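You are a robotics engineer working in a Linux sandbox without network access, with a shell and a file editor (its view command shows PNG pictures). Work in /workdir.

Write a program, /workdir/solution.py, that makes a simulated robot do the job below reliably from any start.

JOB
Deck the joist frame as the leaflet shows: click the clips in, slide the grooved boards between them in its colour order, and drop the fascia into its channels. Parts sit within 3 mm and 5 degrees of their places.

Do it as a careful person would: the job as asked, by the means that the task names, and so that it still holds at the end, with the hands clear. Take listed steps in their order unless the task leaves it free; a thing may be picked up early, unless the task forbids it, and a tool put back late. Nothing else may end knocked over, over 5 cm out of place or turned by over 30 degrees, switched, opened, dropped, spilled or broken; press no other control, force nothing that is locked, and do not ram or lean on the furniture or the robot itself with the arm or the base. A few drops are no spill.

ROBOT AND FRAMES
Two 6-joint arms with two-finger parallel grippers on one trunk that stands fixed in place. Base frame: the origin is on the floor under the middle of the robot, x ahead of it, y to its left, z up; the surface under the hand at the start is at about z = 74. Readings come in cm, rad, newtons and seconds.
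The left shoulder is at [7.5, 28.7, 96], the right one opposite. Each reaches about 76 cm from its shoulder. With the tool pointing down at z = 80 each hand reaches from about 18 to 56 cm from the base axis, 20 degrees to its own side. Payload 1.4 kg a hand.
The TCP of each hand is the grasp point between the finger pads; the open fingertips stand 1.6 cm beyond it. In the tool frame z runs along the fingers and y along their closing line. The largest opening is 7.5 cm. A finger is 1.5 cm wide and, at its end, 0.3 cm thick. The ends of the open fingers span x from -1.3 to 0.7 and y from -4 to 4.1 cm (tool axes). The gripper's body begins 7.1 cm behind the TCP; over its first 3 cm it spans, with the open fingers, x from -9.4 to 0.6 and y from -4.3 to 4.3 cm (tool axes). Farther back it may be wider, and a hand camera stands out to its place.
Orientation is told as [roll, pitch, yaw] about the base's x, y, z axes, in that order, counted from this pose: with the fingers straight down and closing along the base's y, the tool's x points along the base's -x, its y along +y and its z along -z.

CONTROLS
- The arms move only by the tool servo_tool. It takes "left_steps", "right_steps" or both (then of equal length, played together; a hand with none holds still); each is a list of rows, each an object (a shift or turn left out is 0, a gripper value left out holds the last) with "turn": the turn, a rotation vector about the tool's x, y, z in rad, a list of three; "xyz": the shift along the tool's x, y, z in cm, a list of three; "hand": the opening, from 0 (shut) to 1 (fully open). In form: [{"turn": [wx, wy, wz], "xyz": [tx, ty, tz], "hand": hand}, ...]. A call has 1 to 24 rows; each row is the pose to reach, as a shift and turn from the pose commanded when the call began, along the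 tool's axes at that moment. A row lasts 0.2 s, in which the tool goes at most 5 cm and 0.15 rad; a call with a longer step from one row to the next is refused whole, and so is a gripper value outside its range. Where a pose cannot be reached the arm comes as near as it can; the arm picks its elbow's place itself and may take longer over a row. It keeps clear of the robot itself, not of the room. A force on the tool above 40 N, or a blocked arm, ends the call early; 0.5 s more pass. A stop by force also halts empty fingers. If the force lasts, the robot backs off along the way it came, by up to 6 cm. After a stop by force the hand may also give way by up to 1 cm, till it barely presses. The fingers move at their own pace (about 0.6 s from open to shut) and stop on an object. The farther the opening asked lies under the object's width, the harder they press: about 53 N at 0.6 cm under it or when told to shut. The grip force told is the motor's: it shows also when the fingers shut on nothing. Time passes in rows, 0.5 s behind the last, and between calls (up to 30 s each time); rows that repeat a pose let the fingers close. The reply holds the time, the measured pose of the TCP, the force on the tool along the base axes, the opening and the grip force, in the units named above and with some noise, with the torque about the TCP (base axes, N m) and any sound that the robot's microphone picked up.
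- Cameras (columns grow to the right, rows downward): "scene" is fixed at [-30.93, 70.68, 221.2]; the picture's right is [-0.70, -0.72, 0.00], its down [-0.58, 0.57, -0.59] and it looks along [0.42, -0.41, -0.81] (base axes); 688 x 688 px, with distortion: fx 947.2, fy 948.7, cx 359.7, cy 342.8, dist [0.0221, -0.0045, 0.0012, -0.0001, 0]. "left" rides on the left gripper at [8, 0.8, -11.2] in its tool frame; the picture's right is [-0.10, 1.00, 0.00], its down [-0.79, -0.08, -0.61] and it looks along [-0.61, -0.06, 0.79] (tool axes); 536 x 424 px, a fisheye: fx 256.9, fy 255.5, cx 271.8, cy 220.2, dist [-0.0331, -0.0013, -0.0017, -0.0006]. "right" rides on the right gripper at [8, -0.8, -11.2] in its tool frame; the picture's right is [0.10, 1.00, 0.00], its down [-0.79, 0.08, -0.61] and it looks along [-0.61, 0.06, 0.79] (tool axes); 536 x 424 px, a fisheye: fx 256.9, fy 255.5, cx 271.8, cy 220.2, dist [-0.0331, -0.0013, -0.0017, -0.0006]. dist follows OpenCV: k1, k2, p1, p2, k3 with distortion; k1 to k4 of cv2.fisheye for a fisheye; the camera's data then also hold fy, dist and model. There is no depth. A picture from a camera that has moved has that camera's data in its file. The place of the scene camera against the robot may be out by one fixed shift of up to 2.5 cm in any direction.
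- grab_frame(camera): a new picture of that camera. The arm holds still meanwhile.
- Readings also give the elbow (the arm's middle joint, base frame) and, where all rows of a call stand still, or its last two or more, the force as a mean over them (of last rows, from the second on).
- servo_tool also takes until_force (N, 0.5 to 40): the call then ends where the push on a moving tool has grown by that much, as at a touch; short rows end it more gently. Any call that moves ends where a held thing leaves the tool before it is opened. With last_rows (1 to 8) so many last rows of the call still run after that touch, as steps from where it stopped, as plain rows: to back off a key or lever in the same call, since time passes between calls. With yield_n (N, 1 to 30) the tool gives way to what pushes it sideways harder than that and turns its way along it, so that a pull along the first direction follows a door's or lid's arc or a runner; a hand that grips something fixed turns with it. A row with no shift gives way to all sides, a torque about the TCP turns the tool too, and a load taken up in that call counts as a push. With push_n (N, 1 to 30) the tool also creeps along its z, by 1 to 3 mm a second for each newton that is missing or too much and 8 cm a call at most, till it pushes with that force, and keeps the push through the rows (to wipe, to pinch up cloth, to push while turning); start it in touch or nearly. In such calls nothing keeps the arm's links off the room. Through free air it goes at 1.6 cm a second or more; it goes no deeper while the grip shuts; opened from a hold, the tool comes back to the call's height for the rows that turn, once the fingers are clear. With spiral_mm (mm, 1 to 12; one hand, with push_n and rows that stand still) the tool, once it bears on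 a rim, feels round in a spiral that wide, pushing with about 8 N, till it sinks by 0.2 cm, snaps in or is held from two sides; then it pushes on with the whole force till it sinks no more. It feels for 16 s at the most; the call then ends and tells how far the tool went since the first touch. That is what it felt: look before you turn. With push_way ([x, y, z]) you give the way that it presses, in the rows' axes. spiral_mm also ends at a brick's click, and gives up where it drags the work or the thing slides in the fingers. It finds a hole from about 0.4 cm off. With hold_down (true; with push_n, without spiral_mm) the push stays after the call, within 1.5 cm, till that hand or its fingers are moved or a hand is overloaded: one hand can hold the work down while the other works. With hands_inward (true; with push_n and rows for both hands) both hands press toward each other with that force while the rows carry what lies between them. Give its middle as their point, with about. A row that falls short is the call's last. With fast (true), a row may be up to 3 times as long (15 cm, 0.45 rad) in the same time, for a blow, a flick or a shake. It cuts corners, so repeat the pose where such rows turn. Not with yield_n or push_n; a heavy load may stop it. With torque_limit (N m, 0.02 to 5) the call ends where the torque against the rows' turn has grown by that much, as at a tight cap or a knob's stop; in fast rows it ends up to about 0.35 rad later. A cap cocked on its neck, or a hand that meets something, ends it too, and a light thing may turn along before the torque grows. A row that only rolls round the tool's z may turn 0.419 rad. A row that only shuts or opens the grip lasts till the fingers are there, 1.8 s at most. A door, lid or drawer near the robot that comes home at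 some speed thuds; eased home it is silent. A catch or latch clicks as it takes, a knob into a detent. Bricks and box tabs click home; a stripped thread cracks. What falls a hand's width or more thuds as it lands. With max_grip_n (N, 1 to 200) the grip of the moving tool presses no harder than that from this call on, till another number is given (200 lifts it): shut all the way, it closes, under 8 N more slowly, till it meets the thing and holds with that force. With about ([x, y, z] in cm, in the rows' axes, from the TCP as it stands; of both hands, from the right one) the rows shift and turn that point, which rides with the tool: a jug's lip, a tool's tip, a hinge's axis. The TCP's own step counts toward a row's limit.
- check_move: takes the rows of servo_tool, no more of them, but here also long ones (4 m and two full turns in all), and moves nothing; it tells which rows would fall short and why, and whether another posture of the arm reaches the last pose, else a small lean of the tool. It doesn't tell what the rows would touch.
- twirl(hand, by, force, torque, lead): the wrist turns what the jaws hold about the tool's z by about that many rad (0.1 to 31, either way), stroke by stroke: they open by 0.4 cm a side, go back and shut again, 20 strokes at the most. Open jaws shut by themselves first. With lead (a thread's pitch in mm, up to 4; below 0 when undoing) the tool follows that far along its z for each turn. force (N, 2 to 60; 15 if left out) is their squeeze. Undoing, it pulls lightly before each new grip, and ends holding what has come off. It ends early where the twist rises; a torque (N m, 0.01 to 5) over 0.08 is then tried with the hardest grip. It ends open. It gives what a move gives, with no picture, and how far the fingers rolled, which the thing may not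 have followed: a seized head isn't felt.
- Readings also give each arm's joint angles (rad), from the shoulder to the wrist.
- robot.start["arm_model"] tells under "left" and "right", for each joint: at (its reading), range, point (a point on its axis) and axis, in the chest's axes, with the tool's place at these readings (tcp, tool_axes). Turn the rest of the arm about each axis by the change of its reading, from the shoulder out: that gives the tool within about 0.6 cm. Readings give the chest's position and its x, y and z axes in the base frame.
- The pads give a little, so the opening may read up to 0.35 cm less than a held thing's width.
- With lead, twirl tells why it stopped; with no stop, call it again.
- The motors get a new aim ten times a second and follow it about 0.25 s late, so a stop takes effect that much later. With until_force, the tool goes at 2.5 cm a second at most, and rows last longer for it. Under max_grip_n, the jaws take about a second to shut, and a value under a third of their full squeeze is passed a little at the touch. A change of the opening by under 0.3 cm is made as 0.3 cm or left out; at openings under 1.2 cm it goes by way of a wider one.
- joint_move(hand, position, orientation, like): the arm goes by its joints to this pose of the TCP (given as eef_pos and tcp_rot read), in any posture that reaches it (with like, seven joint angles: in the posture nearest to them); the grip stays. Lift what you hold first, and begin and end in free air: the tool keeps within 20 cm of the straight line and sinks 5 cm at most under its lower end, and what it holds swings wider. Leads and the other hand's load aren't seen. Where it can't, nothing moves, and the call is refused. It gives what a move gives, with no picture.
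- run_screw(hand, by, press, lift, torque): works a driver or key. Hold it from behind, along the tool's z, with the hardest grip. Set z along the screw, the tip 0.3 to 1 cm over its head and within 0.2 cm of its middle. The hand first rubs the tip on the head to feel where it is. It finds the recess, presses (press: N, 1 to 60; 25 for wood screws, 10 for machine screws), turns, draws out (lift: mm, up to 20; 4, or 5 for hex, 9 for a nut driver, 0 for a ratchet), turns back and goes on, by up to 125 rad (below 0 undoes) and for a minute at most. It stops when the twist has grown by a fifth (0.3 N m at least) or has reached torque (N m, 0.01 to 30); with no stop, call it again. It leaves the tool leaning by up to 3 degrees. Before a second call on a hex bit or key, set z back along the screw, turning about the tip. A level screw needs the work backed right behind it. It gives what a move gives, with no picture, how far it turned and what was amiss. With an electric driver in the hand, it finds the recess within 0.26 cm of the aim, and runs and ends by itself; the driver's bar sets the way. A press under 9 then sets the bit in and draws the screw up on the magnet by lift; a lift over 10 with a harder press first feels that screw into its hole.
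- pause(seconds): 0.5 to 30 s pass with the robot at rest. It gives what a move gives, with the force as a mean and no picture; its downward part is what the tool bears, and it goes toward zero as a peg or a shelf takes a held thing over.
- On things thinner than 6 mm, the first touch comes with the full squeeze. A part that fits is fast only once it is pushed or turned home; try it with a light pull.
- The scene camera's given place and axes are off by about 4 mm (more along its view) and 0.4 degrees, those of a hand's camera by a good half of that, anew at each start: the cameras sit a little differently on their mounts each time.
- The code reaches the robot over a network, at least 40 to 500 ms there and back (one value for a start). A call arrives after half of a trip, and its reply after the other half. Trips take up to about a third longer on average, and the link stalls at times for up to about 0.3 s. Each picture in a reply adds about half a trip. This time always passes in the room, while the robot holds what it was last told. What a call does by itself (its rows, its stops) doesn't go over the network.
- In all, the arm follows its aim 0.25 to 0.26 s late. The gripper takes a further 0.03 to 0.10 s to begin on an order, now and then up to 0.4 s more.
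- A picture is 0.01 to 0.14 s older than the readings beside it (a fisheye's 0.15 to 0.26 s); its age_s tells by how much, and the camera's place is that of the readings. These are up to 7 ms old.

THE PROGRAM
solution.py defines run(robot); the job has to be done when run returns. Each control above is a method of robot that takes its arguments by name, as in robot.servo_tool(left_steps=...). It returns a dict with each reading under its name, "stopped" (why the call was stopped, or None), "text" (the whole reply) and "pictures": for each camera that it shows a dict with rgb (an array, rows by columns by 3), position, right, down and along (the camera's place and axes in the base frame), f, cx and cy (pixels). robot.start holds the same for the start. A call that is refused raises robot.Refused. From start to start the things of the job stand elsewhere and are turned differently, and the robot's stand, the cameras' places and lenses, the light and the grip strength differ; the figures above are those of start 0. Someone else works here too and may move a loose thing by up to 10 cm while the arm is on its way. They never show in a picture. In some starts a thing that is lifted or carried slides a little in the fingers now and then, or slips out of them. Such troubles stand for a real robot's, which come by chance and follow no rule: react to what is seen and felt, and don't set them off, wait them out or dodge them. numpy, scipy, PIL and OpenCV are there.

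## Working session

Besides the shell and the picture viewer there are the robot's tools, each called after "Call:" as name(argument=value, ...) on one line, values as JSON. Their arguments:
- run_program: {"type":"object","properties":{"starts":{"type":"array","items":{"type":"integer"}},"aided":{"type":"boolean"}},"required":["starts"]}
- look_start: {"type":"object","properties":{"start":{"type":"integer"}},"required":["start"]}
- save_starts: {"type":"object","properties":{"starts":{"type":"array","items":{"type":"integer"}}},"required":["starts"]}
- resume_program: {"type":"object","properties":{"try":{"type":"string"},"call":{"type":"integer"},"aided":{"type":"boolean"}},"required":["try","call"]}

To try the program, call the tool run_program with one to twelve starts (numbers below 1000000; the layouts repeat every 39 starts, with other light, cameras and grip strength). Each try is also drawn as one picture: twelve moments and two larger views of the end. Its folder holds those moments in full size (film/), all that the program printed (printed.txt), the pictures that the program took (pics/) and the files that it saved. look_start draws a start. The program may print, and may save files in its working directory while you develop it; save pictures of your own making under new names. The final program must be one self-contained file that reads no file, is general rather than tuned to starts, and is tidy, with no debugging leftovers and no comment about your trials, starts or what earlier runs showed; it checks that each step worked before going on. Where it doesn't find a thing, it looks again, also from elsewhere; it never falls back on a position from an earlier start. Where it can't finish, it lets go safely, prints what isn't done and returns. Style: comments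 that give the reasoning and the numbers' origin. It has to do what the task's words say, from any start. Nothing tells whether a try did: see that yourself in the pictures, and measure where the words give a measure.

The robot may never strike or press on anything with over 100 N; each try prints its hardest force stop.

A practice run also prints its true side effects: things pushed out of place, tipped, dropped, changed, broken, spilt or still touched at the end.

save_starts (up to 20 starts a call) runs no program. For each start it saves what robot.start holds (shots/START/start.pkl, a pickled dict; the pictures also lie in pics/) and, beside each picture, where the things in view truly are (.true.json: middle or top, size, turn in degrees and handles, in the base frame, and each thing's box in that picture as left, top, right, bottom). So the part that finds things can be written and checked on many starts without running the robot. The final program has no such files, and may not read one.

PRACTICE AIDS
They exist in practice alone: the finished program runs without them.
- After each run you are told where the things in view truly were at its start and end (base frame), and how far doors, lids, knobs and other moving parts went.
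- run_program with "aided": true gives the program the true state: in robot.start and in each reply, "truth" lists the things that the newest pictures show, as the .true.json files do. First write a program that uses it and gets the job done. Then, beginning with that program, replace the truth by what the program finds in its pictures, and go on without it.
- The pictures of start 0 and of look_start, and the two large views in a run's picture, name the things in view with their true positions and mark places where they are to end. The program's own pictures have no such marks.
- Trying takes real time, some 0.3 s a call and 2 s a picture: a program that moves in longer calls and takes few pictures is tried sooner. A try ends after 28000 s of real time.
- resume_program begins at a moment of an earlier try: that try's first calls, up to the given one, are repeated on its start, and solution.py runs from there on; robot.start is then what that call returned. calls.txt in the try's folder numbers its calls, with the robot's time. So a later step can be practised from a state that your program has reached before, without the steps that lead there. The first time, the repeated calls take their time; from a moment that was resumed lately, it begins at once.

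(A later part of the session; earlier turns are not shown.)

```bash
cd /workdir && cat src/80_fascia.py src/78_fallen.py | grep -v '#DBG'
```

```text
# ---------------------------------------------------------------------------
# Fascia
# ---------------------------------------------------------------------------

# At home it stands on the table, with 1.7 mm of play across and 2.4 mm along it.
FASCIA_X = -9.4
# Held by its top 2 cm, it gets 1.7 cm into the channels before the far finger would meet the boards.
FASCIA_GRASPS = [(abs(lean - 15) / 10 + behind / 3, grasp(behind, 2.0, lean)) for behind in (0, 3) for lean in range(0, 50, 5)]
FOOT = shift(z=-7.5)  # amid its underside
RELEASE = -2.7


class Facer:
    """Lowers the fascia into its channels and lets it drop the last 2 cm."""

    def __init__(self, room):
        self.room, self.fascia, self.flip = room, room.fascia, 0
        self.porter = Porter(room, room.fascia, FASCIA_GRASPS)

    def place(self, x=0.0, y=0.0, foot=-FRAME_HEIGHT):
        """The fascia this far from home, with its foot at this height."""
        return self.room.frame @ shift(FASCIA_X + x, y, foot) @ spin(yaw=90 + self.flip) @ inv(FOOT)

    def fitting_ways(self):
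        """The grasp may end up 2 cm off the middle, either way, and the arm must not be stretched even then."""
        self.flip = 0
        return self.porter.ways([self.place(foot=RELEASE), self.place(-1, 2, 3), self.place(-1, -2, 3)], but=['frame'])

    def misses(self, T, place):
        """How far the fascia's lower corners at T, right then left, are from those at `place`, along the frame's axes."""
        ends = [(s * self.fascia.size[0] / 2, 0, 0) for s in ((1, -1) if self.flip else (-1, 1))]
        return (apply(T @ FOOT, ends) - apply(place @ FOOT, ends)) @ self.room.frame[:3, :3]

    def near(self, place, within):
        return np.all(np.abs(self.misses(self.porter.place(), place)) < within)

    def foot(self):
        return (inv(self.room.frame) @ self.porter.place() @ FOOT)[:3, 3] - (FASCIA_X, 0, 0)

    def clear_strip(self):
        """The boards are fed in from the front, where the fascia may be standing."""
        with contextlib.suppress(Setback):  # if it shows nowhere, it is not in the way either
            self.room.find(self.fascia)
        if self.fascia.T is not None and self.fascia.size == STANDING and \
                distance_to_box(apply(self.fascia.T, self.fascia.shape().points), self.room.frame, FEED_STRIP).min() < 2:
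            try:
                self.porter.relocate(self.fitting_ways(), [FEED_STRIP])
            finally:
                self.porter.unload()

    def line_up(self, y):
        """Bring the foot between the rails' top and the channels', 3 mm before its place; tells whether it got there.

        The arm swallows 7 mm of any turn from going up to going down, so the last steps all go down.
        """
        porter, hand, high = self.porter, self.porter.hand, self.place(-0.4, y, 2.0)
        for _ in range(3):
            hand.settle(porter.tool(high), 0.15, 2, 0.6, 0.006, porter.held @ FOOT)
            porter.watch()
            if self.near(self.place(-0.4, y, self.foot()[2]), (0.2, 0.25, 0.15)):
                break
        for foot in (0.7, -0.3, -0.3):
            hand.follow([porter.shifted(*((-0.3, y, foot) - self.foot()))], pace=0.5)
            porter.watch()
            if self.foot()[2] < -0.05:
                break
        return self.near(self.place(-0.3, y, -0.5), (0.3, 0.3, 0.55))

    def enter(self):
        """Lean it lightly on the rails' ends, which guide it one way, and rock it the other while it sinks."""
        porter, hand, aim_off = self.porter, self.porter.hand, 0
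        for _ in range(6):
            if self.line_up(aim_off):
                x, y, z = -self.foot() + (0.5, aim_off, CHANNEL_TOP - 1.1)
                hand.send([porter.shifted(x * min(1, row / 3), y + 0.55 * np.sin(max(0, row - 4) * np.pi / 4), z * row / 24)
                           for row in range(1, 25)])
                hand.follow([porter.shifted(-0.2, 0, max(RELEASE - self.foot()[2], -1))], pace=0.4)
                porter.watch()
                # A corner on a channel's rim would be 1.7 cm too high, one before a channel 2 cm too near.
                if self.near(self.place(foot=RELEASE), (0.9, 0.7, 1.0)):
                    return
                right, left = self.misses(porter.place(), self.place())[:, 2]
                if abs(right - left) > 1:  # the end that stays up has overshot its channel
                    aim_off += 0.28 * np.sign(right - left)
            hand.follow([porter.shifted(-0.3, 0, 0.6), porter.shifted(-0.5, 0, 3.0 - self.foot()[2])], pace=1)
            porter.watch()
        raise Setback('the fascia does not enter its channels')

    def sight_home(self):
        """Its pose if it is in the channels, which leave it free only to stand high or aslant."""
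        return self.porter.watcher.measure(self.place(), [(0.1, 0.1, 0.2, 0.5, 0.5, 0.3), (0.1, 0.1, 1.2, 0.5, 3, 0.3)])

    def drop_in(self):
        room, porter = self.room, self.porter
        room.review()
        Righter(porter).stand_up()
        self.flip = porter.fetch(self.fitting_ways())
        hand, hover = porter.hand, self.place(-1.5, 0, 4)
        # It would hide the frame from the watcher, so it waits on the worker's side until that has had its look.
        lows = [[self.place(-x, y, foot) for y in (-24 * hand.mirror, 0)] for foot in (-2, 1) for x in (6, 9, 12)]
        lows = [way for way in lows if all(hand.strain(T) < 1.5 and porter.spare(T) > 3.4 for T in map(porter.tool, way))]
        wait, *onward = lows[0] if lows else [self.place(-1.5, -24 * hand.mirror, 5.5)]
        porter.carry(wait)
        porter.post_watcher([hover, self.place(foot=RELEASE)])
        for place in onward + [hover]:
            porter.carry(place, watched=True)
        porter.watch([FIRST])
        try:
            self.enter()
        except Slip:
            if self.sight_home() is None:  # else it has dropped in by itself
                raise
        room.loose.remove(self.fascia)
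        hand.grip(self.fascia.size[1] + 0.8)
        hand.slide(3 * UP, pace=1.5)

    def fit(self):
        """If one end drops first it can jam aslant; a push on the higher end frees it."""
        room, porter, watching = self.room, self.porter, self.fascia in self.room.loose
        if watching:
            self.drop_in()
        for _ in range(3):
            if not watching:
                room.withdraw()
                porter.watcher.take_post(self.place())
            T = self.sight_home()
            if T is None:
                raise Setback('the fascia does not show in its channels')
            proud = self.misses(T, self.place())[:, 2]
            if proud.max() < 0.2 and np.ptp(proud) < 0.4:
                return
            room.tamp(np.array([FASCIA_X - 0.2, 9 * np.sign(proud[1] - proud[0]), self.fascia.height - TABLE - FRAME_HEIGHT + proud.max()]), 8)
            watching = False
        raise Setback('the fascia is not home')


# ---------------------------------------------------------------------------
# A fascia that has fallen over
# ---------------------------------------------------------------------------

class Righter:
    """Flat, the fascia is as wide as the fingers open. So they draw it before the channels and tip it up against those."""

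    def __init__(self, porter):
        self.porter, self.room, self.fascia = porter, porter.room, porter.thing
        self.goal = self.room.frame @ shift(CHANNEL_FRONT - FALLEN[1] / 2 - 1.4, 0, FALLEN[2] - FRAME_HEIGHT) @ spin(yaw=90)

    def errors(self, T):
        """How far it lies out from the channels, aside, and askew."""
        aside, out = (inv(self.goal) @ T)[:2, 3]
        return out, aside, (heading(inv(self.goal) @ T) + 90) % 180 - 90

    def steps(self, T):
        """(Where to press along it, its next place). Drawn by its middle it slides; by one end it turns about the other."""
        out, aside, askew = self.errors(T)
        ways = [(2 * np.cos(angle), 2 * np.sin(angle)) for angle in np.radians(range(0, 360, 45))]
        for way in ways + [(-aside, -out)] * bool(np.hypot(out, aside) < 3):
            yield 0, pose(self.goal[:3, :2] @ way) @ T
        for end, angle in itertools.product((-1, 1), [-7, 7] + [-askew] * bool(abs(askew) < 7)):
            hinge = shift(-end * FALLEN[0] / 2)
            yield 10 * end, T @ hinge @ spin(yaw=angle) @ inv(hinge)

    def route(self):
        """Best-first search for steps to the goal. Each counts 2 cm, more where it is tight, and a new hold 6 cm."""
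        room, rim = self.room, self.fascia.shape().points[::4] - UP / 2
        obstacles, table = room.obstacles(self.fascia), grown(BENCH, 2.5)

        def leeway(T):  # from all else, and within the table; its outline is drawn in a little, to tell a touch from worse
            outline = apply(T, rim * (0.96, 0.87, 1))
            return np.array([min(distance_to_box(outline, *obstacle).min() for obstacle in obstacles),
                             -distance_to_box(outline, room.frame, table).max()])

        least, order = np.minimum(leeway(self.fascia.T), 0.8) - 0.1, itertools.count(1)
        queue, seen = [(0, 0, 0, [(None, self.fascia.T)])], set()
        while queue and len(seen) < 2000:
            *_, cost, steps = heapq.heappop(queue)
            errors = np.array(self.errors(steps[-1][1]))
            if np.all(np.abs(errors) < (0.2, 0.2, 3)):
                return steps[1:]
            if tuple(errors // (1.5, 1.5, 4)) not in seen:
                seen.add(tuple(errors // (1.5, 1.5, 4)))
                for along, T in self.steps(steps[-1][1]):
                    spare, (out, aside, askew) = leeway(T), self.errors(T)
                    # Nearer to the robot than 25 cm an arm gets cramped, and at 20 cm it meets the robot's body.
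                    cramped = 25 - min(T[0, 3], *(apply(place, (along, 0, 0))[0] for place in (T, steps[-1][1])))
                    if np.all(spare > least) and cramped < 5:
                        total = cost + 2 + 2 * max(0, 2 - spare[0]) + 2 * max(0, cramped) + 6 * (along != steps[-1][0])
                        heapq.heappush(queue, (total + 1.5 * np.hypot(out, aside) + 0.6 * abs(askew), next(order), total, steps + [(along, T)]))
        raise Setback('the fallen fascia is hemmed in')

    def draw(self):
        """Follow the route for as long as one hold will do."""
        T, steps = self.fascia.T, self.route()
        along, run = next(itertools.groupby(steps, lambda step: step[0]))
        places, options = [place for _, place in run], []
        for hand, lean, yaw in itertools.product(self.room.hands, (20, 0, -15), (0, -35, 35, -75, 75)):
            tool = inv(T) @ tool_at(apply(T, (along, 0, 0)), lean, yaw) @ inv(POINT)
            costs = (self.porter.drawing_cost(hand, place @ tool) for place in [shift(z=3) @ T, T] + places)
            costs = list(itertools.takewhile(lambda cost: cost < 8, costs))
            if len(costs) > 2 and not self.porter.is_barred(hand, T @ tool):
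                options.append((np.mean(costs) - 2 * len(costs) + 0.02 * abs(yaw), hand, tool, places[:len(costs) - 2]))
        if not options:
            raise Setback('no hand reaches the fallen fascia')
        _, hand, tool, places = min(options, key=lambda option: option[0])
        self.porter.draw(hand, tool, places[::-2][::-1])
        self.room.sight(hand, self.fascia)

    def tip_up(self):
        """Shut fingertips push it against the channels with 7 N, 3 cm too deep, and their friction takes its near edge up."""
        room, (_, width, thickness) = self.room, FALLEN

        def tool(x, z, yaw, roll=22):  # rolled, so that the tips touch before the fingers' backs
            return room.frame @ shift(CHANNEL_FRONT + x, 0, z - FRAME_HEIGHT) @ spin(pitch=-roll) @ tool_at((0, 0, 0), 0, yaw) @ inv(POINT)

        def arc(angle):  # the push eases as it nears the upright, or it would go over the channels' rims
            radius, angle = width - np.interp(angle, (40, 75), (3, 1)), np.radians(angle)
            return (0.5 - thickness) * np.sin(angle) - radius * np.cos(angle), radius * np.sin(angle) + 0.5 * np.cos(angle) + min(angle, 0.5)

        start = -width - self.errors(self.fascia.T)[0] - 2.8
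        options = [(sum(hand.strain(T) for T in tools) - roll / 5, hand, yaw, roll)
                   for hand, yaw, roll in itertools.product(room.hands, (-90, 90), (-8, 0, 10, 22))
                   for tools in [[tool(start, 0, yaw, roll), tool(start, 5, yaw, roll), tool(*arc(0), yaw), tool(*arc(85), yaw)]]
                   if min(hand.off_body(T, 0) for T in tools) > 0.5 and not self.porter.is_barred(hand, tools[0])]
        cost, hand, yaw, roll = min(options, key=lambda option: option[0], default=(np.inf, None, None, None))
        if cost == np.inf:
            raise Setback('no hand can tip the fascia up')
        self.porter.approach(hand, tool(start, 0, yaw, roll), 5, 0)
        room.sight_frame(hand, hand.look())
        hand.settle(tool(start, 1.2, yaw, roll), 0.3, 2, 0.3)
        hand.slide((tool(start, -0.2, yaw, roll) - hand.pose)[:3, 3], pace=0.5)
        hand.move(*(tool(*arc(angle), yaw) for angle in (0, 15, 30, 45, 60, 75, 85)), pace=0.5)
        hand.slide(6 * UP, pace=1)
        self.fascia.size = STANDING
        self.fascia.rest_at(room.frame @ shift(CHANNEL_FRONT - thickness / 2) @ spin(yaw=90))
        room.review()

    def stand_up(self):
        for _ in range(10):
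            self.room.find(self.fascia)
            if self.fascia.size == STANDING:
                return
            # Its ends overlap the channels' fronts by 1.2 cm.
            if np.all(np.abs(self.errors(self.fascia.T)) < (1.4, 0.6, 6)):
                return self.tip_up()
            self.draw()
        raise Setback('the fallen fascia does not get before the channels')
```

Call:
run_program(starts=[1048,1049,1050,1051,1052,1053,1054,1055,1056,1057,1058,1059])

```text
start 1048: the program ran to its end; ended at 833 s after 468 calls; force stops 0; side effects: none; picture: runs/079_start1048/film.png
truly, at the start (base frame, cm): grey grooved board middle [51.4, 32.9, 75.2], turned -87.0 degrees; beige grooved board middle [62.9, 42.3, 75.2], turned -78.0 degrees; red grooved board middle [29.2, 39.0, 75.2], turned 24.0 degrees; white fascia board middle [26.5, -7.3, 77.7], turned -91.0 degrees; black deck clip middle [41.1, -15.3, 76.6], turned -104.0 degrees; black deck clip middle [40.2, -19.0, 76.6], turned -104.0 degrees; black deck clip middle [39.3, -22.6, 76.6], turned -104.0 degrees; black deck clip middle [38.3, -26.3, 76.6], turned -104.0 degrees; black deck clip middle [46.0, -16.5, 76.6], turned -104.0 degrees; black deck clip middle [45.0, -20.2, 76.6], turned -104.0 degrees; black deck clip middle [44.1, -23.9, 76.6], turned -104.0 degrees; black deck clip middle [43.2, -27.5, 76.6], turned -104.0 degrees; clip holder middle [42.1, -21.4, 75.0], turned -104.0 degrees
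truly, at the end (base frame, cm): grey grooved board middle [48.3, 16.3, 80.2], turned -90.0 degrees; beige grooved board middle [48.3, 10.0, 80.2], turned -90.0 degrees; red grooved board middle [48.3, 3.5, 80.2], turned 90.0 degrees; white fascia board middle [38.8, 10.1, 77.7], turned -90.0 degrees; black deck clip middle [53.2, 19.6, 79.6], turned -90.0 degrees; black deck clip middle [53.2, 13.2, 79.6], turned -90.0 degrees; black deck clip middle [53.2, 0.4, 79.6], turned -90.0 degrees; black deck clip middle [53.2, 6.8, 79.6], turned -90.0 degrees; black deck clip middle [43.2, 19.6, 79.6], turned -90.0 degrees; black deck clip middle [43.2, 13.2, 79.6], turned -90.0 degrees; black deck clip middle [43.2, 6.8, 79.6], turned -90.0 degrees; black deck clip middle [43.2, 0.4, 79.6], turned -90.0 degrees; clip holder middle [41.5, -21.5, 75.0], turned -104.0 degrees; folded blue t-shirt middle [39.7, -55.2, 77.1], turned -89.0 degrees; folded blue t-shirt middle [40.0, -54.8, 75.0], turned -91.0 degrees; orange border piece middle [42.2, 58.9, 75.1], turned -1.0 degrees
The deck is done.

start 1049: the program ran to its end; ended at 726 s after 359 calls; force stops 0; side effects: none; picture: runs/079_start1049/film.png
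truly, at the start (base frame, cm): grey grooved board middle [50.6, 21.6, 75.2], turned -95.0 degrees; beige grooved board middle [54.9, 31.9, 75.2], turned -105.0 degrees; red grooved board middle [22.8, 16.4, 75.2], turned 9.0 degrees; white fascia board middle [27.3, -25.6, 77.7], turned -90.0 degrees; black deck clip middle [35.4, -27.0, 76.6], turned -74.0 degrees; black deck clip middle [36.5, -30.7, 76.6], turned -74.0 degrees; black deck clip middle [37.5, -34.3, 76.6], turned -74.0 degrees; black deck clip middle [38.6, -38.0, 76.6], turned -74.0 degrees; black deck clip middle [40.2, -25.6, 76.6], turned -74.0 degrees; black deck clip middle [41.3, -29.3, 76.6], turned -74.0 degrees; black deck clip middle [42.3, -32.9, 76.6], turned -74.0 degrees; black deck clip middle [43.4, -36.6, 76.6], turned -74.0 degrees; clip holder middle [39.4, -31.8, 75.0], turned -74.0 degrees; deck leaflet middle [68.1, -8.9, 87.3], turned -100.0 degrees; folded blue t-shirt middle [34.7, -65.2, 77.1], turned -89.0 degrees; folded blue t-shirt middle [35.0, -64.8, 75.0], turned -91.0 degrees
truly, at the end (base frame, cm): grey grooved board middle [43.2, 6.4, 80.2], turned -91.0 degrees; beige grooved board middle [43.2, 0.0, 80.2], turned -91.0 degrees; red grooved board middle [43.2, -6.4, 80.2], turned 90.0 degrees; white fascia board middle [33.8, 0.1, 77.7], turned -90.0 degrees; black deck clip middle [38.2, 3.2, 79.6], turned -90.0 degrees; black deck clip middle [38.2, -3.2, 79.6], turned -90.0 degrees; black deck clip middle [48.2, 3.2, 79.6], turned -90.0 degrees; black deck clip middle [48.2, 9.6, 79.6], turned -91.0 degrees; black deck clip middle [48.2, -3.2, 79.6], turned -90.0 degrees; black deck clip middle [48.2, -9.6, 79.6], turned -90.0 degrees; black deck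 clip middle [38.2, 9.6, 79.6], turned -90.0 degrees; black deck clip middle [38.2, -9.6, 79.6], turned -91.0 degrees; clip holder middle [39.0, -31.8, 75.0], turned -74.0 degrees; orange border piece middle [37.2, 48.9, 75.1], turned -1.0 degrees; brown border piece middle [37.2, 55.5, 75.1], turned 1.0 degrees; orange border piece middle [53.2, 48.9, 75.1], turned -1.0 degrees
Setback: the fingers do not get astride the red board.
The deck is done.

start 1050: the program ran to its end; ended at 768 s after 377 calls; force stops 0; side effects: none; picture: runs/079_start1050/film.png
truly, at the start (base frame, cm): grey grooved board middle [45.7, 17.4, 75.2], turned -88.0 degrees; beige grooved board middle [51.2, 27.6, 75.2], turned -109.0 degrees; red grooved board middle [30.0, 21.3, 75.2], turned -10.0 degrees; white fascia board middle [24.9, -25.5, 77.7], turned -61.0 degrees; black deck clip middle [41.2, -28.7, 76.6], turned -105.0 degrees; black deck clip middle [40.2, -32.4, 76.6], turned -105.0 degrees; black deck clip middle [39.2, -36.1, 76.6], turned -105.0 degrees; black deck clip middle [38.3, -39.8, 76.6], turned -105.0 degrees; black deck clip middle [46.1, -30.0, 76.6], turned -105.0 degrees; black deck clip middle [45.1, -33.7, 76.6], turned -105.0 degrees; black deck clip middle [44.1, -37.4, 76.6], turned -105.0 degrees; black deck clip middle [43.1, -41.1, 76.6], turned -105.0 degrees; clip holder middle [42.2, -34.9, 75.0], turned -105.0 degrees; deck leaflet middle [66.1, -10.1, 87.3], turned -88.0 degrees; folded blue t-shirt middle [34.7, -70.2, 77.1], turned -89.0 degrees
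truly, at the end (base frame, cm): grey grooved board middle [43.2, 1.4, 80.2], turned -90.0 degrees; beige grooved board middle [43.3, -5.0, 80.2], turned -90.0 degrees; red grooved board middle [43.3, -11.3, 80.2], turned -90.0 degrees; white fascia board middle [33.8, -5.0, 77.7], turned -90.0 degrees; black deck clip middle [48.2, 4.6, 79.6], turned -90.0 degrees; black deck clip middle [48.2, -1.8, 79.6], turned -90.0 degrees; black deck clip middle [48.2, -14.6, 79.6], turned -90.0 degrees; black deck clip middle [48.2, -8.2, 79.6], turned -90.0 degrees; black deck clip middle [38.2, 4.6, 79.6], turned -90.0 degrees; black deck clip middle [38.2, -1.8, 79.6], turned -90.0 degrees; black deck clip middle [38.2, -8.2, 79.6], turned -90.0 degrees; black deck clip middle [38.2, -14.6, 79.6], turned -90.0 degrees; clip holder middle [41.4, -34.8, 75.0], turned -105.0 degrees; orange border piece middle [37.2, 43.9, 75.1], turned -1.0 degrees; brown border piece middle [37.2, 50.5, 75.1], turned 1.0 degrees; orange border piece middle [53.2, 43.9, 75.1], turned -1.0 degrees
Setback: the grey board is not where it was.
The deck is done.

start 1051: the program ran to its end; ended at 791 s after 384 calls; force stops 0; side effects: none; picture: runs/079_start1051/film.png
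truly, at the start (base frame, cm): grey grooved board middle [50.7, 38.3, 75.2], turned -87.0 degrees; beige grooved board middle [50.2, 49.0, 75.2], turned -90.0 degrees; red grooved board middle [32.1, 39.3, 75.2], turned -136.0 degrees; white fascia board middle [28.9, -15.0, 77.7], turned -98.0 degrees; black deck clip middle [45.7, -4.8, 76.6], turned -88.0 degrees; black deck clip middle [45.8, -8.6, 76.6], turned -88.0 degrees; black deck clip middle [46.0, -12.4, 76.6], turned -88.0 degrees; black deck clip middle [46.1, -16.2, 76.6], turned -88.0 degrees; black deck clip middle [50.7, -4.6, 76.6], turned -88.0 degrees; black deck clip middle [50.8, -8.4, 76.6], turned -88.0 degrees; black deck clip middle [51.0, -12.2, 76.6], turned -88.0 degrees; black deck clip middle [51.1, -16.0, 76.6], turned -88.0 degrees; folded blue t-shirt middle [34.7, -50.2, 77.1], turned -89.0 degrees; folded blue t-shirt middle [35.0, -49.8, 75.0], turned -91.0 degrees; clip holder middle [48.4, -10.4, 75.0], turned -88.0 degrees; deck leaflet middle [69.6, 6.1, 87.3], turned -101.0 degrees
truly, at the end (base frame, cm): grey grooved board middle [43.3, 21.4, 80.2], turned -90.0 degrees; beige grooved board middle [43.2, 15.0, 80.2], turned -90.0 degrees; red grooved board middle [43.3, 8.6, 80.2], turned -90.0 degrees; white fascia board middle [33.7, 15.1, 77.7], turned -90.0 degrees; black deck clip middle [48.2, 11.8, 79.6], turned -90.0 degrees; black deck clip middle [48.2, 5.4, 79.6], turned -90.0 degrees; black deck clip middle [38.2, 24.6, 79.6], turned -90.0 degrees; black deck clip middle [48.2, 18.2, 79.6], turned -90.0 degrees; black deck clip middle [38.2, 18.2, 79.6], turned -90.0 degrees; black deck clip middle [38.2, 11.8, 79.6], turned -90.0 degrees; black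 deck clip middle [38.2, 5.4, 79.6], turned -90.0 degrees; folded blue t-shirt middle [34.7, -50.2, 77.1], turned -89.0 degrees; folded blue t-shirt middle [35.0, -49.8, 75.0], turned -91.0 degrees; clip holder middle [47.7, -10.2, 75.0], turned -88.0 degrees
Setback: the grey board is not where it was.
The deck is done.

start 1052: the program ran to its end; ended at 903 s after 404 calls; force stops 0; side effects: none; picture: runs/079_start1052/film.png
truly, at the start (base frame, cm): grey grooved board middle [57.3, 21.1, 75.2], turned -84.0 degrees; beige grooved board middle [54.2, 30.2, 75.2], turned -93.0 degrees; red grooved board middle [34.9, 15.9, 75.2], turned 5.0 degrees; white fascia board middle [33.5, -17.7, 77.7], turned -65.0 degrees; black deck clip middle [48.9, -22.4, 76.6], turned -95.0 degrees; black deck clip middle [48.6, -26.1, 76.6], turned -95.0 degrees; black deck clip middle [48.2, -29.9, 76.6], turned -95.0 degrees; black deck clip middle [47.9, -33.7, 76.6], turned -95.0 degrees; black deck clip middle [53.9, -22.8, 76.6], turned -95.0 degrees; black deck clip middle [53.5, -26.6, 76.6], turned -95.0 degrees; black deck clip middle [53.2, -30.4, 76.6], turned -95.0 degrees; black deck clip middle [52.9, -34.1, 76.6], turned -95.0 degrees; folded blue t-shirt middle [44.7, -65.2, 77.1], turned -89.0 degrees; folded blue t-shirt middle [45.0, -64.8, 75.0], turned -91.0 degrees; clip holder middle [50.9, -28.2, 75.0], turned -95.0 degrees
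truly, at the end (base frame, cm): grey grooved board middle [53.3, 6.3, 80.2], turned -90.0 degrees; beige grooved board middle [53.3, 0.0, 80.2], turned -90.0 degrees; red grooved board middle [53.3, -6.4, 80.2], turned -90.0 degrees; white fascia board middle [43.8, 0.0, 77.7], turned 90.0 degrees; black deck clip middle [58.2, 9.6, 79.6], turned -90.0 degrees; black deck clip middle [58.2, -9.6, 79.6], turned -90.0 degrees; black deck clip middle [48.2, 3.2, 79.6], turned -90.0 degrees; black deck clip middle [58.2, -3.2, 79.6], turned -90.0 degrees; black deck clip middle [48.2, 9.6, 79.6], turned -90.0 degrees; black deck clip middle [48.2, -3.2, 79.6], turned -90.0 degrees; black deck clip middle [48.2, -9.6, 79.6], turned -90.0 degrees; black deck clip middle [58.2, 3.2, 79.6], turned -91.0 degrees; clip holder middle [50.0, -28.2, 75.0], turned -95.0 degrees; orange border piece middle [47.2, 48.9, 75.1], turned -1.0 degrees; brown border piece middle [47.2, 55.5, 75.1], turned 1.0 degrees
Setback: what the left hand held has slipped out.
The deck is done.

start 1053: the program ran to its end; ended at 805 s after 420 calls; force stops 0; side effects: none; picture: runs/079_start1053/film.png
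truly, at the start (base frame, cm): grey grooved board middle [67.3, 26.1, 75.2], turned -98.0 degrees; beige grooved board middle [59.8, 37.0, 75.2], turned -91.0 degrees; red grooved board middle [35.6, 23.7, 75.2], turned 30.0 degrees; white fascia board middle [32.8, -18.6, 77.7], turned -101.0 degrees; black deck clip middle [41.5, -18.4, 76.6], turned -84.0 degrees; black deck clip middle [42.0, -22.2, 76.6], turned -84.0 degrees; black deck clip middle [42.4, -25.9, 76.6], turned -84.0 degrees; black deck clip middle [42.8, -29.7, 76.6], turned -84.0 degrees; black deck clip middle [46.5, -17.8, 76.6], turned -84.0 degrees; black deck clip middle [46.9, -21.6, 76.6], turned -84.0 degrees; black deck clip middle [47.4, -25.4, 76.6], turned -84.0 degrees; black deck clip middle [47.8, -29.1, 76.6], turned -84.0 degrees; clip holder middle [44.7, -23.8, 75.0], turned -84.0 degrees; folded blue t-shirt middle [44.7, -60.2, 77.1], turned -89.0 degrees
truly, at the end (base frame, cm): grey grooved board middle [53.3, 11.3, 80.2], turned -90.0 degrees; beige grooved board middle [53.3, 5.0, 80.2], turned -90.0 degrees; red grooved board middle [53.3, -1.3, 80.2], turned 90.0 degrees; white fascia board middle [43.8, 5.1, 77.7], turned -90.0 degrees; black deck clip middle [48.2, -4.6, 79.6], turned -90.0 degrees; black deck clip middle [58.2, 14.6, 79.6], turned -90.0 degrees; black deck clip middle [58.2, 8.2, 79.6], turned -90.0 degrees; black deck clip middle [58.2, 1.8, 79.6], turned -90.0 degrees; black deck clip middle [58.2, -4.6, 79.6], turned -90.0 degrees; black deck clip middle [48.2, 14.6, 79.6], turned -90.0 degrees; black deck clip middle [48.2, 8.2, 79.6], turned -90.0 degrees; black deck clip middle [48.2, 1.8, 79.6], turned -90.0 degrees; clip holder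 middle [43.9, -23.9, 75.0], turned -84.0 degrees; orange border piece middle [47.2, 53.9, 75.1], turned -1.0 degrees; folded blue t-shirt middle [44.7, -60.2, 77.1], turned -89.0 degrees; folded blue t-shirt middle [45.0, -59.8, 75.0], turned -91.0 degrees
Setback: the beige board is not where it was.
The deck is done.

start 1054: the program ran to its end; ended at 750 s after 397 calls; force stops 0; side effects: none; picture: runs/079_start1054/film.png
truly, at the start (base frame, cm): grey grooved board middle [54.5, 26.0, 75.2], turned -96.0 degrees; beige grooved board middle [67.2, 35.1, 75.2], turned -98.0 degrees; red grooved board middle [34.0, 25.9, 75.2], turned -14.0 degrees; white fascia board middle [33.8, -10.9, 77.7], turned -68.0 degrees; black deck clip middle [50.3, -13.5, 76.6], turned -98.0 degrees; black deck clip middle [49.8, -17.3, 76.6], turned -98.0 degrees; black deck clip middle [49.2, -21.0, 76.6], turned -98.0 degrees; black deck clip middle [48.7, -24.8, 76.6], turned -98.0 degrees; black deck clip middle [55.2, -14.2, 76.6], turned -98.0 degrees; black deck clip middle [54.7, -18.0, 76.6], turned -98.0 degrees; black deck clip middle [54.2, -21.7, 76.6], turned -98.0 degrees; black deck clip middle [53.7, -25.5, 76.6], turned -98.0 degrees; folded blue t-shirt middle [44.7, -60.2, 77.1], turned -89.0 degrees; folded blue t-shirt middle [45.0, -59.8, 75.0], turned -91.0 degrees; clip holder middle [52.0, -19.5, 75.0], turned -98.0 degrees
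truly, at the end (base frame, cm): grey grooved board middle [53.3, 11.4, 80.2], turned -90.0 degrees; beige grooved board middle [53.3, 5.0, 80.2], turned -90.0 degrees; red grooved board middle [53.3, -1.5, 80.2], turned -90.0 degrees; white fascia board middle [43.7, 4.9, 77.7], turned -90.0 degrees; black deck clip middle [58.2, 14.6, 79.6], turned -90.0 degrees; black deck clip middle [58.2, -4.6, 79.6], turned -90.0 degrees; black deck clip middle [58.2, 1.8, 79.6], turned -91.0 degrees; black deck clip middle [48.2, 14.6, 79.6], turned -90.0 degrees; black deck clip middle [58.2, 8.2, 79.6], turned -91.0 degrees; black deck clip middle [48.2, 8.2, 79.6], turned -90.0 degrees; black deck clip middle [48.2, 1.8, 79.6], turned -90.0 degrees; black deck clip middle [48.2, -4.6, 79.6], turned -90.0 degrees; clip holder middle [51.2, -19.8, 75.0], turned -98.0 degrees; orange border piece middle [47.2, 53.9, 75.1], turned -1.0 degrees; folded blue t-shirt middle [44.7, -60.2, 77.1], turned -89.0 degrees; folded blue t-shirt middle [45.0, -59.8, 75.0], turned -91.0 degrees
The deck is done.

start 1055: the program ran to its end; ended at 906 s after 389 calls; force stops 0; side effects: none; picture: runs/079_start1055/film.png
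truly, at the start (base frame, cm): grey grooved board middle [52.5, 23.2, 75.2], turned -91.0 degrees; beige grooved board middle [56.6, 33.4, 75.2], turned -80.0 degrees; red grooved board middle [30.3, 19.3, 75.2], turned -166.0 degrees; white fascia board middle [28.1, -19.4, 77.7], turned -83.0 degrees; black deck clip middle [39.2, -25.2, 76.6], turned -78.0 degrees; black deck clip middle [39.9, -28.9, 76.6], turned -78.0 degrees; black deck clip middle [40.7, -32.7, 76.6], turned -78.0 degrees; black deck clip middle [41.5, -36.4, 76.6], turned -78.0 degrees; black deck clip middle [44.1, -24.2, 76.6], turned -78.0 degrees; black deck clip middle [44.8, -27.9, 76.6], turned -78.0 degrees; black deck clip middle [45.6, -31.7, 76.6], turned -78.0 degrees; black deck clip middle [46.4, -35.4, 76.6], turned -78.0 degrees; clip holder middle [42.8, -30.3, 75.0], turned -78.0 degrees
truly, at the end (base frame, cm): grey grooved board middle [48.3, 6.3, 80.2], turned -90.0 degrees; beige grooved board middle [48.3, -0.1, 80.2], turned -90.0 degrees; red grooved board middle [48.3, -6.5, 80.2], turned -90.0 degrees; white fascia board middle [38.7, -0.1, 77.7], turned -90.0 degrees; black deck clip middle [53.2, -3.2, 79.6], turned -90.0 degrees; black deck clip middle [53.2, 3.2, 79.6], turned -91.0 degrees; black deck clip middle [53.2, -9.6, 79.6], turned -90.0 degrees; black deck clip middle [53.2, 9.6, 79.6], turned -91.0 degrees; black deck clip middle [43.2, 9.6, 79.6], turned -90.0 degrees; black deck clip middle [43.2, 3.2, 79.6], turned -90.0 degrees; black deck clip middle [43.2, -3.2, 79.6], turned -90.0 degrees; black deck clip middle [43.2, -9.6, 79.6], turned -90.0 degrees; clip holder middle [42.3, -30.2, 75.0], turned -78.0 degrees; orange border piece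 middle [42.2, 48.9, 75.1], turned -1.0 degrees; brown border piece middle [42.2, 55.5, 75.1], turned 1.0 degrees; orange border piece middle [58.2, 48.9, 75.1], turned -1.0 degrees
The deck is done.

start 1056: the program ran to its end; ended at 714 s after 361 calls; force stops 0; side effects: none; picture: runs/079_start1056/film.png
truly, at the start (base frame, cm): grey grooved board middle [46.9, 27.7, 75.2], turned -82.0 degrees; beige grooved board middle [51.9, 38.6, 75.2], turned -93.0 degrees; red grooved board middle [25.1, 28.2, 75.2], turned -22.0 degrees; white fascia board middle [23.6, -23.0, 77.7], turned -80.0 degrees; black deck clip middle [33.1, -13.4, 76.6], turned -86.0 degrees; black deck clip middle [33.4, -17.2, 76.6], turned -86.0 degrees; black deck clip middle [33.6, -21.0, 76.6], turned -86.0 degrees; black deck clip middle [33.9, -24.8, 76.6], turned -86.0 degrees; black deck clip middle [38.1, -13.1, 76.6], turned -86.0 degrees; black deck clip middle [38.3, -16.9, 76.6], turned -86.0 degrees; black deck clip middle [38.6, -20.7, 76.6], turned -86.0 degrees; black deck clip middle [38.9, -24.4, 76.6], turned -86.0 degrees; clip holder middle [36.0, -18.9, 75.0], turned -86.0 degrees; deck leaflet middle [67.2, -4.3, 87.3], turned -89.0 degrees
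truly, at the end (base frame, cm): grey grooved board middle [43.2, 11.4, 80.2], turned -90.0 degrees; beige grooved board middle [43.2, 5.0, 80.2], turned -90.0 degrees; red grooved board middle [43.3, -1.3, 80.2], turned 90.0 degrees; white fascia board middle [33.7, 5.1, 77.7], turned 90.0 degrees; black deck clip middle [48.2, 14.6, 79.6], turned -90.0 degrees; black deck clip middle [38.2, -4.6, 79.6], turned -90.0 degrees; black deck clip middle [48.2, 8.2, 79.6], turned -91.0 degrees; black deck clip middle [38.2, 8.2, 79.6], turned -90.0 degrees; black deck clip middle [48.2, -4.6, 79.6], turned -90.0 degrees; black deck clip middle [38.2, 14.6, 79.6], turned -90.0 degrees; black deck clip middle [38.2, 1.8, 79.6], turned -90.0 degrees; clip holder middle [35.8, -18.9, 75.0], turned -86.0 degrees; orange border piece middle [37.2, 53.9, 75.1], turned -1.0 degrees; folded blue t-shirt middle [34.8, -60.2, 77.1], turned -89.0 degrees; folded blue t-shirt middle [35.1, -59.8, 75.0], turned -91.0 degrees; brown border piece middle [37.2, 60.5, 75.1], turned 1.0 degrees
Setback: the grey board is not where it was.
The deck is done.

start 1057: the program ran to its end; ended at 979 s after 440 calls; force stops 0; side effects: none; picture: runs/079_start1057/film.png
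truly, at the start (base frame, cm): grey grooved board middle [55.1, 32.5, 75.2], turned -78.0 degrees; beige grooved board middle [64.8, 42.8, 75.2], turned -98.0 degrees; red grooved board middle [35.0, 32.5, 75.2], turned -1.0 degrees; white fascia board middle [27.4, -7.6, 77.7], turned -90.0 degrees; black deck clip middle [49.4, -16.4, 76.6], turned -79.0 degrees; black deck clip middle [50.1, -20.1, 76.6], turned -79.0 degrees; black deck clip middle [50.8, -23.9, 76.6], turned -79.0 degrees; black deck clip middle [51.6, -27.6, 76.6], turned -79.0 degrees; black deck clip middle [54.3, -15.4, 76.6], turned -79.0 degrees; black deck clip middle [55.0, -19.2, 76.6], turned -79.0 degrees; black deck clip middle [55.7, -22.9, 76.6], turned -79.0 degrees; black deck clip middle [56.5, -26.6, 76.6], turned -79.0 degrees; folded blue t-shirt middle [44.8, -55.2, 77.1], turned -89.0 degrees; folded blue t-shirt middle [45.1, -54.8, 75.0], turned -91.0 degrees; clip holder middle [52.9, -21.5, 75.0], turned -79.0 degrees
truly, at the end (base frame, cm): grey grooved board middle [53.2, 16.4, 80.2], turned -90.0 degrees; beige grooved board middle [53.2, 10.0, 80.2], turned -90.0 degrees; red grooved board middle [53.3, 3.6, 80.2], turned -90.0 degrees; white fascia board middle [43.7, 10.0, 77.7], turned -90.0 degrees; black deck clip middle [58.2, 19.6, 79.6], turned -90.0 degrees; black deck clip middle [58.2, 13.2, 79.6], turned -90.0 degrees; black deck clip middle [58.2, 6.8, 79.6], turned -91.0 degrees; black deck clip middle [58.2, 0.4, 79.6], turned -90.0 degrees; black deck clip middle [48.2, 19.6, 79.6], turned -90.0 degrees; black deck clip middle [48.2, 13.2, 79.6], turned -90.0 degrees; black deck clip middle [48.2, 6.8, 79.6], turned -90.0 degrees; black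 deck clip middle [48.2, 0.4, 79.6], turned -90.0 degrees; clip holder middle [52.1, -21.6, 75.0], turned -78.0 degrees; folded blue t-shirt middle [44.8, -55.2, 77.1], turned -89.0 degrees; folded blue t-shirt middle [45.1, -54.8, 75.0], turned -91.0 degrees; orange border piece middle [47.2, 58.9, 75.1], turned -1.0 degrees
The deck is done.

start 1058: the program ran to its end; ended at 692 s after 381 calls; force stops 0; side effects: none; picture: runs/079_start1058/film.png
truly, at the start (base frame, cm): grey grooved board middle [46.1, 33.2, 75.2], turned -94.0 degrees; beige grooved board middle [55.3, 44.5, 75.2], turned -87.0 degrees; red grooved board middle [26.1, 31.7, 75.2], turned -4.0 degrees; white fascia board middle [25.0, -5.5, 77.7], turned -88.0 degrees; black deck clip middle [42.3, -11.9, 76.6], turned -130.0 degrees; black deck clip middle [39.9, -14.8, 76.6], turned -130.0 degrees; black deck clip middle [37.4, -17.7, 76.6], turned -130.0 degrees; black deck clip middle [35.0, -20.6, 76.6], turned -130.0 degrees; black deck clip middle [46.1, -15.1, 76.6], turned -130.0 degrees; black deck clip middle [43.7, -18.0, 76.6], turned -130.0 degrees; black deck clip middle [41.3, -20.9, 76.6], turned -130.0 degrees; black deck clip middle [38.9, -23.8, 76.6], turned -130.0 degrees; clip holder middle [40.6, -17.8, 75.0], turned -130.0 degrees; deck leaflet middle [70.0, -3.3, 87.3], turned -85.0 degrees
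truly, at the end (base frame, cm): grey grooved board middle [43.2, 16.4, 80.2], turned -90.0 degrees; beige grooved board middle [43.2, 10.0, 80.2], turned -90.0 degrees; red grooved board middle [43.2, 3.6, 80.2], turned -90.0 degrees; white fascia board middle [33.8, 10.0, 77.7], turned -90.0 degrees; black deck clip middle [48.2, 19.6, 79.6], turned -90.0 degrees; black deck clip middle [48.2, 13.2, 79.6], turned -90.0 degrees; black deck clip middle [48.2, 0.4, 79.6], turned -89.0 degrees; black deck clip middle [38.2, 19.6, 79.6], turned -90.0 degrees; black deck clip middle [38.2, 13.2, 79.6], turned -91.0 degrees; black deck clip middle [38.2, 6.8, 79.6], turned -90.0 degrees; black deck clip middle [38.2, 0.4, 79.6], turned -90.0 degrees; clip holder middle [40.1, -17.6, 75.0], turned -127.0 degrees; folded blue t-shirt middle [34.7, -55.2, 77.1], turned -89.0 degrees; folded blue t-shirt middle [35.0, -54.8, 75.0], turned -91.0 degrees; orange border piece middle [37.2, 58.9, 75.1], turned -1.0 degrees
The deck is done.

start 1059: the program ran to its end; ended at 638 s after 343 calls; force stops 0; side effects: none; picture: runs/079_start1059/film.png
truly, at the start (base frame, cm): grey grooved board middle [45.6, 21.7, 75.2], turned -78.0 degrees; beige grooved board middle [56.5, 31.6, 75.2], turned -92.0 degrees; red grooved board middle [26.8, 21.3, 75.2], turned -25.0 degrees; white fascia board middle [28.1, -26.2, 77.7], turned -101.0 degrees; black deck clip middle [43.1, -25.7, 76.6], turned -76.0 degrees; black deck clip middle [44.1, -29.3, 76.6], turned -76.0 degrees; black deck clip middle [45.0, -33.0, 76.6], turned -76.0 degrees; black deck clip middle [45.9, -36.7, 76.6], turned -76.0 degrees; black deck clip middle [47.9, -24.4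, 76.6], turned -76.0 degrees; black deck clip middle [48.9, -28.1, 76.6], turned -76.0 degrees; black deck clip middle [49.8, -31.8, 76.6], turned -76.0 degrees; black deck clip middle [50.8, -35.5, 76.6], turned -76.0 degrees; folded blue t-shirt middle [34.7, -65.2, 77.1], turned -89.0 degrees; folded blue t-shirt middle [35.0, -64.8, 75.0], turned -91.0 degrees; clip holder middle [46.9, -30.6, 75.0], turned -76.0 degrees
truly, at the end (base frame, cm): grey grooved board middle [43.3, 6.4, 80.2], turned -90.0 degrees; beige grooved board middle [43.3, 0.0, 80.2], turned -90.0 degrees; red grooved board middle [43.3, -6.4, 80.2], turned -90.0 degrees; white fascia board middle [33.8, 0.0, 77.7], turned -90.0 degrees; black deck clip middle [48.2, 3.2, 79.6], turned -91.0 degrees; black deck clip middle [48.2, 9.6, 79.6], turned -91.0 degrees; black deck clip middle [48.2, -3.2, 79.6], turned -91.0 degrees; black deck clip middle [48.2, -9.6, 79.6], turned -90.0 degrees; black deck clip middle [38.2, 9.6, 79.6], turned -90.0 degrees; black deck clip middle [38.2, 3.2, 79.6], turned -91.0 degrees; black deck clip middle [38.2, -3.2, 79.6], turned -90.0 degrees; black deck clip middle [38.2, -9.6, 79.6], turned -90.0 degrees; clip holder middle [46.2, -30.6, 75.0], turned -76.0 degrees; orange border piece middle [37.2, 48.9, 75.1], turned -1.0 degrees; brown border piece middle [37.2, 55.5, 75.1], turned 1.0 degrees; orange border piece middle [53.2, 48.9, 75.1], turned -1.0 degrees
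Setback: the red board is not where it was.
The deck is done.
```

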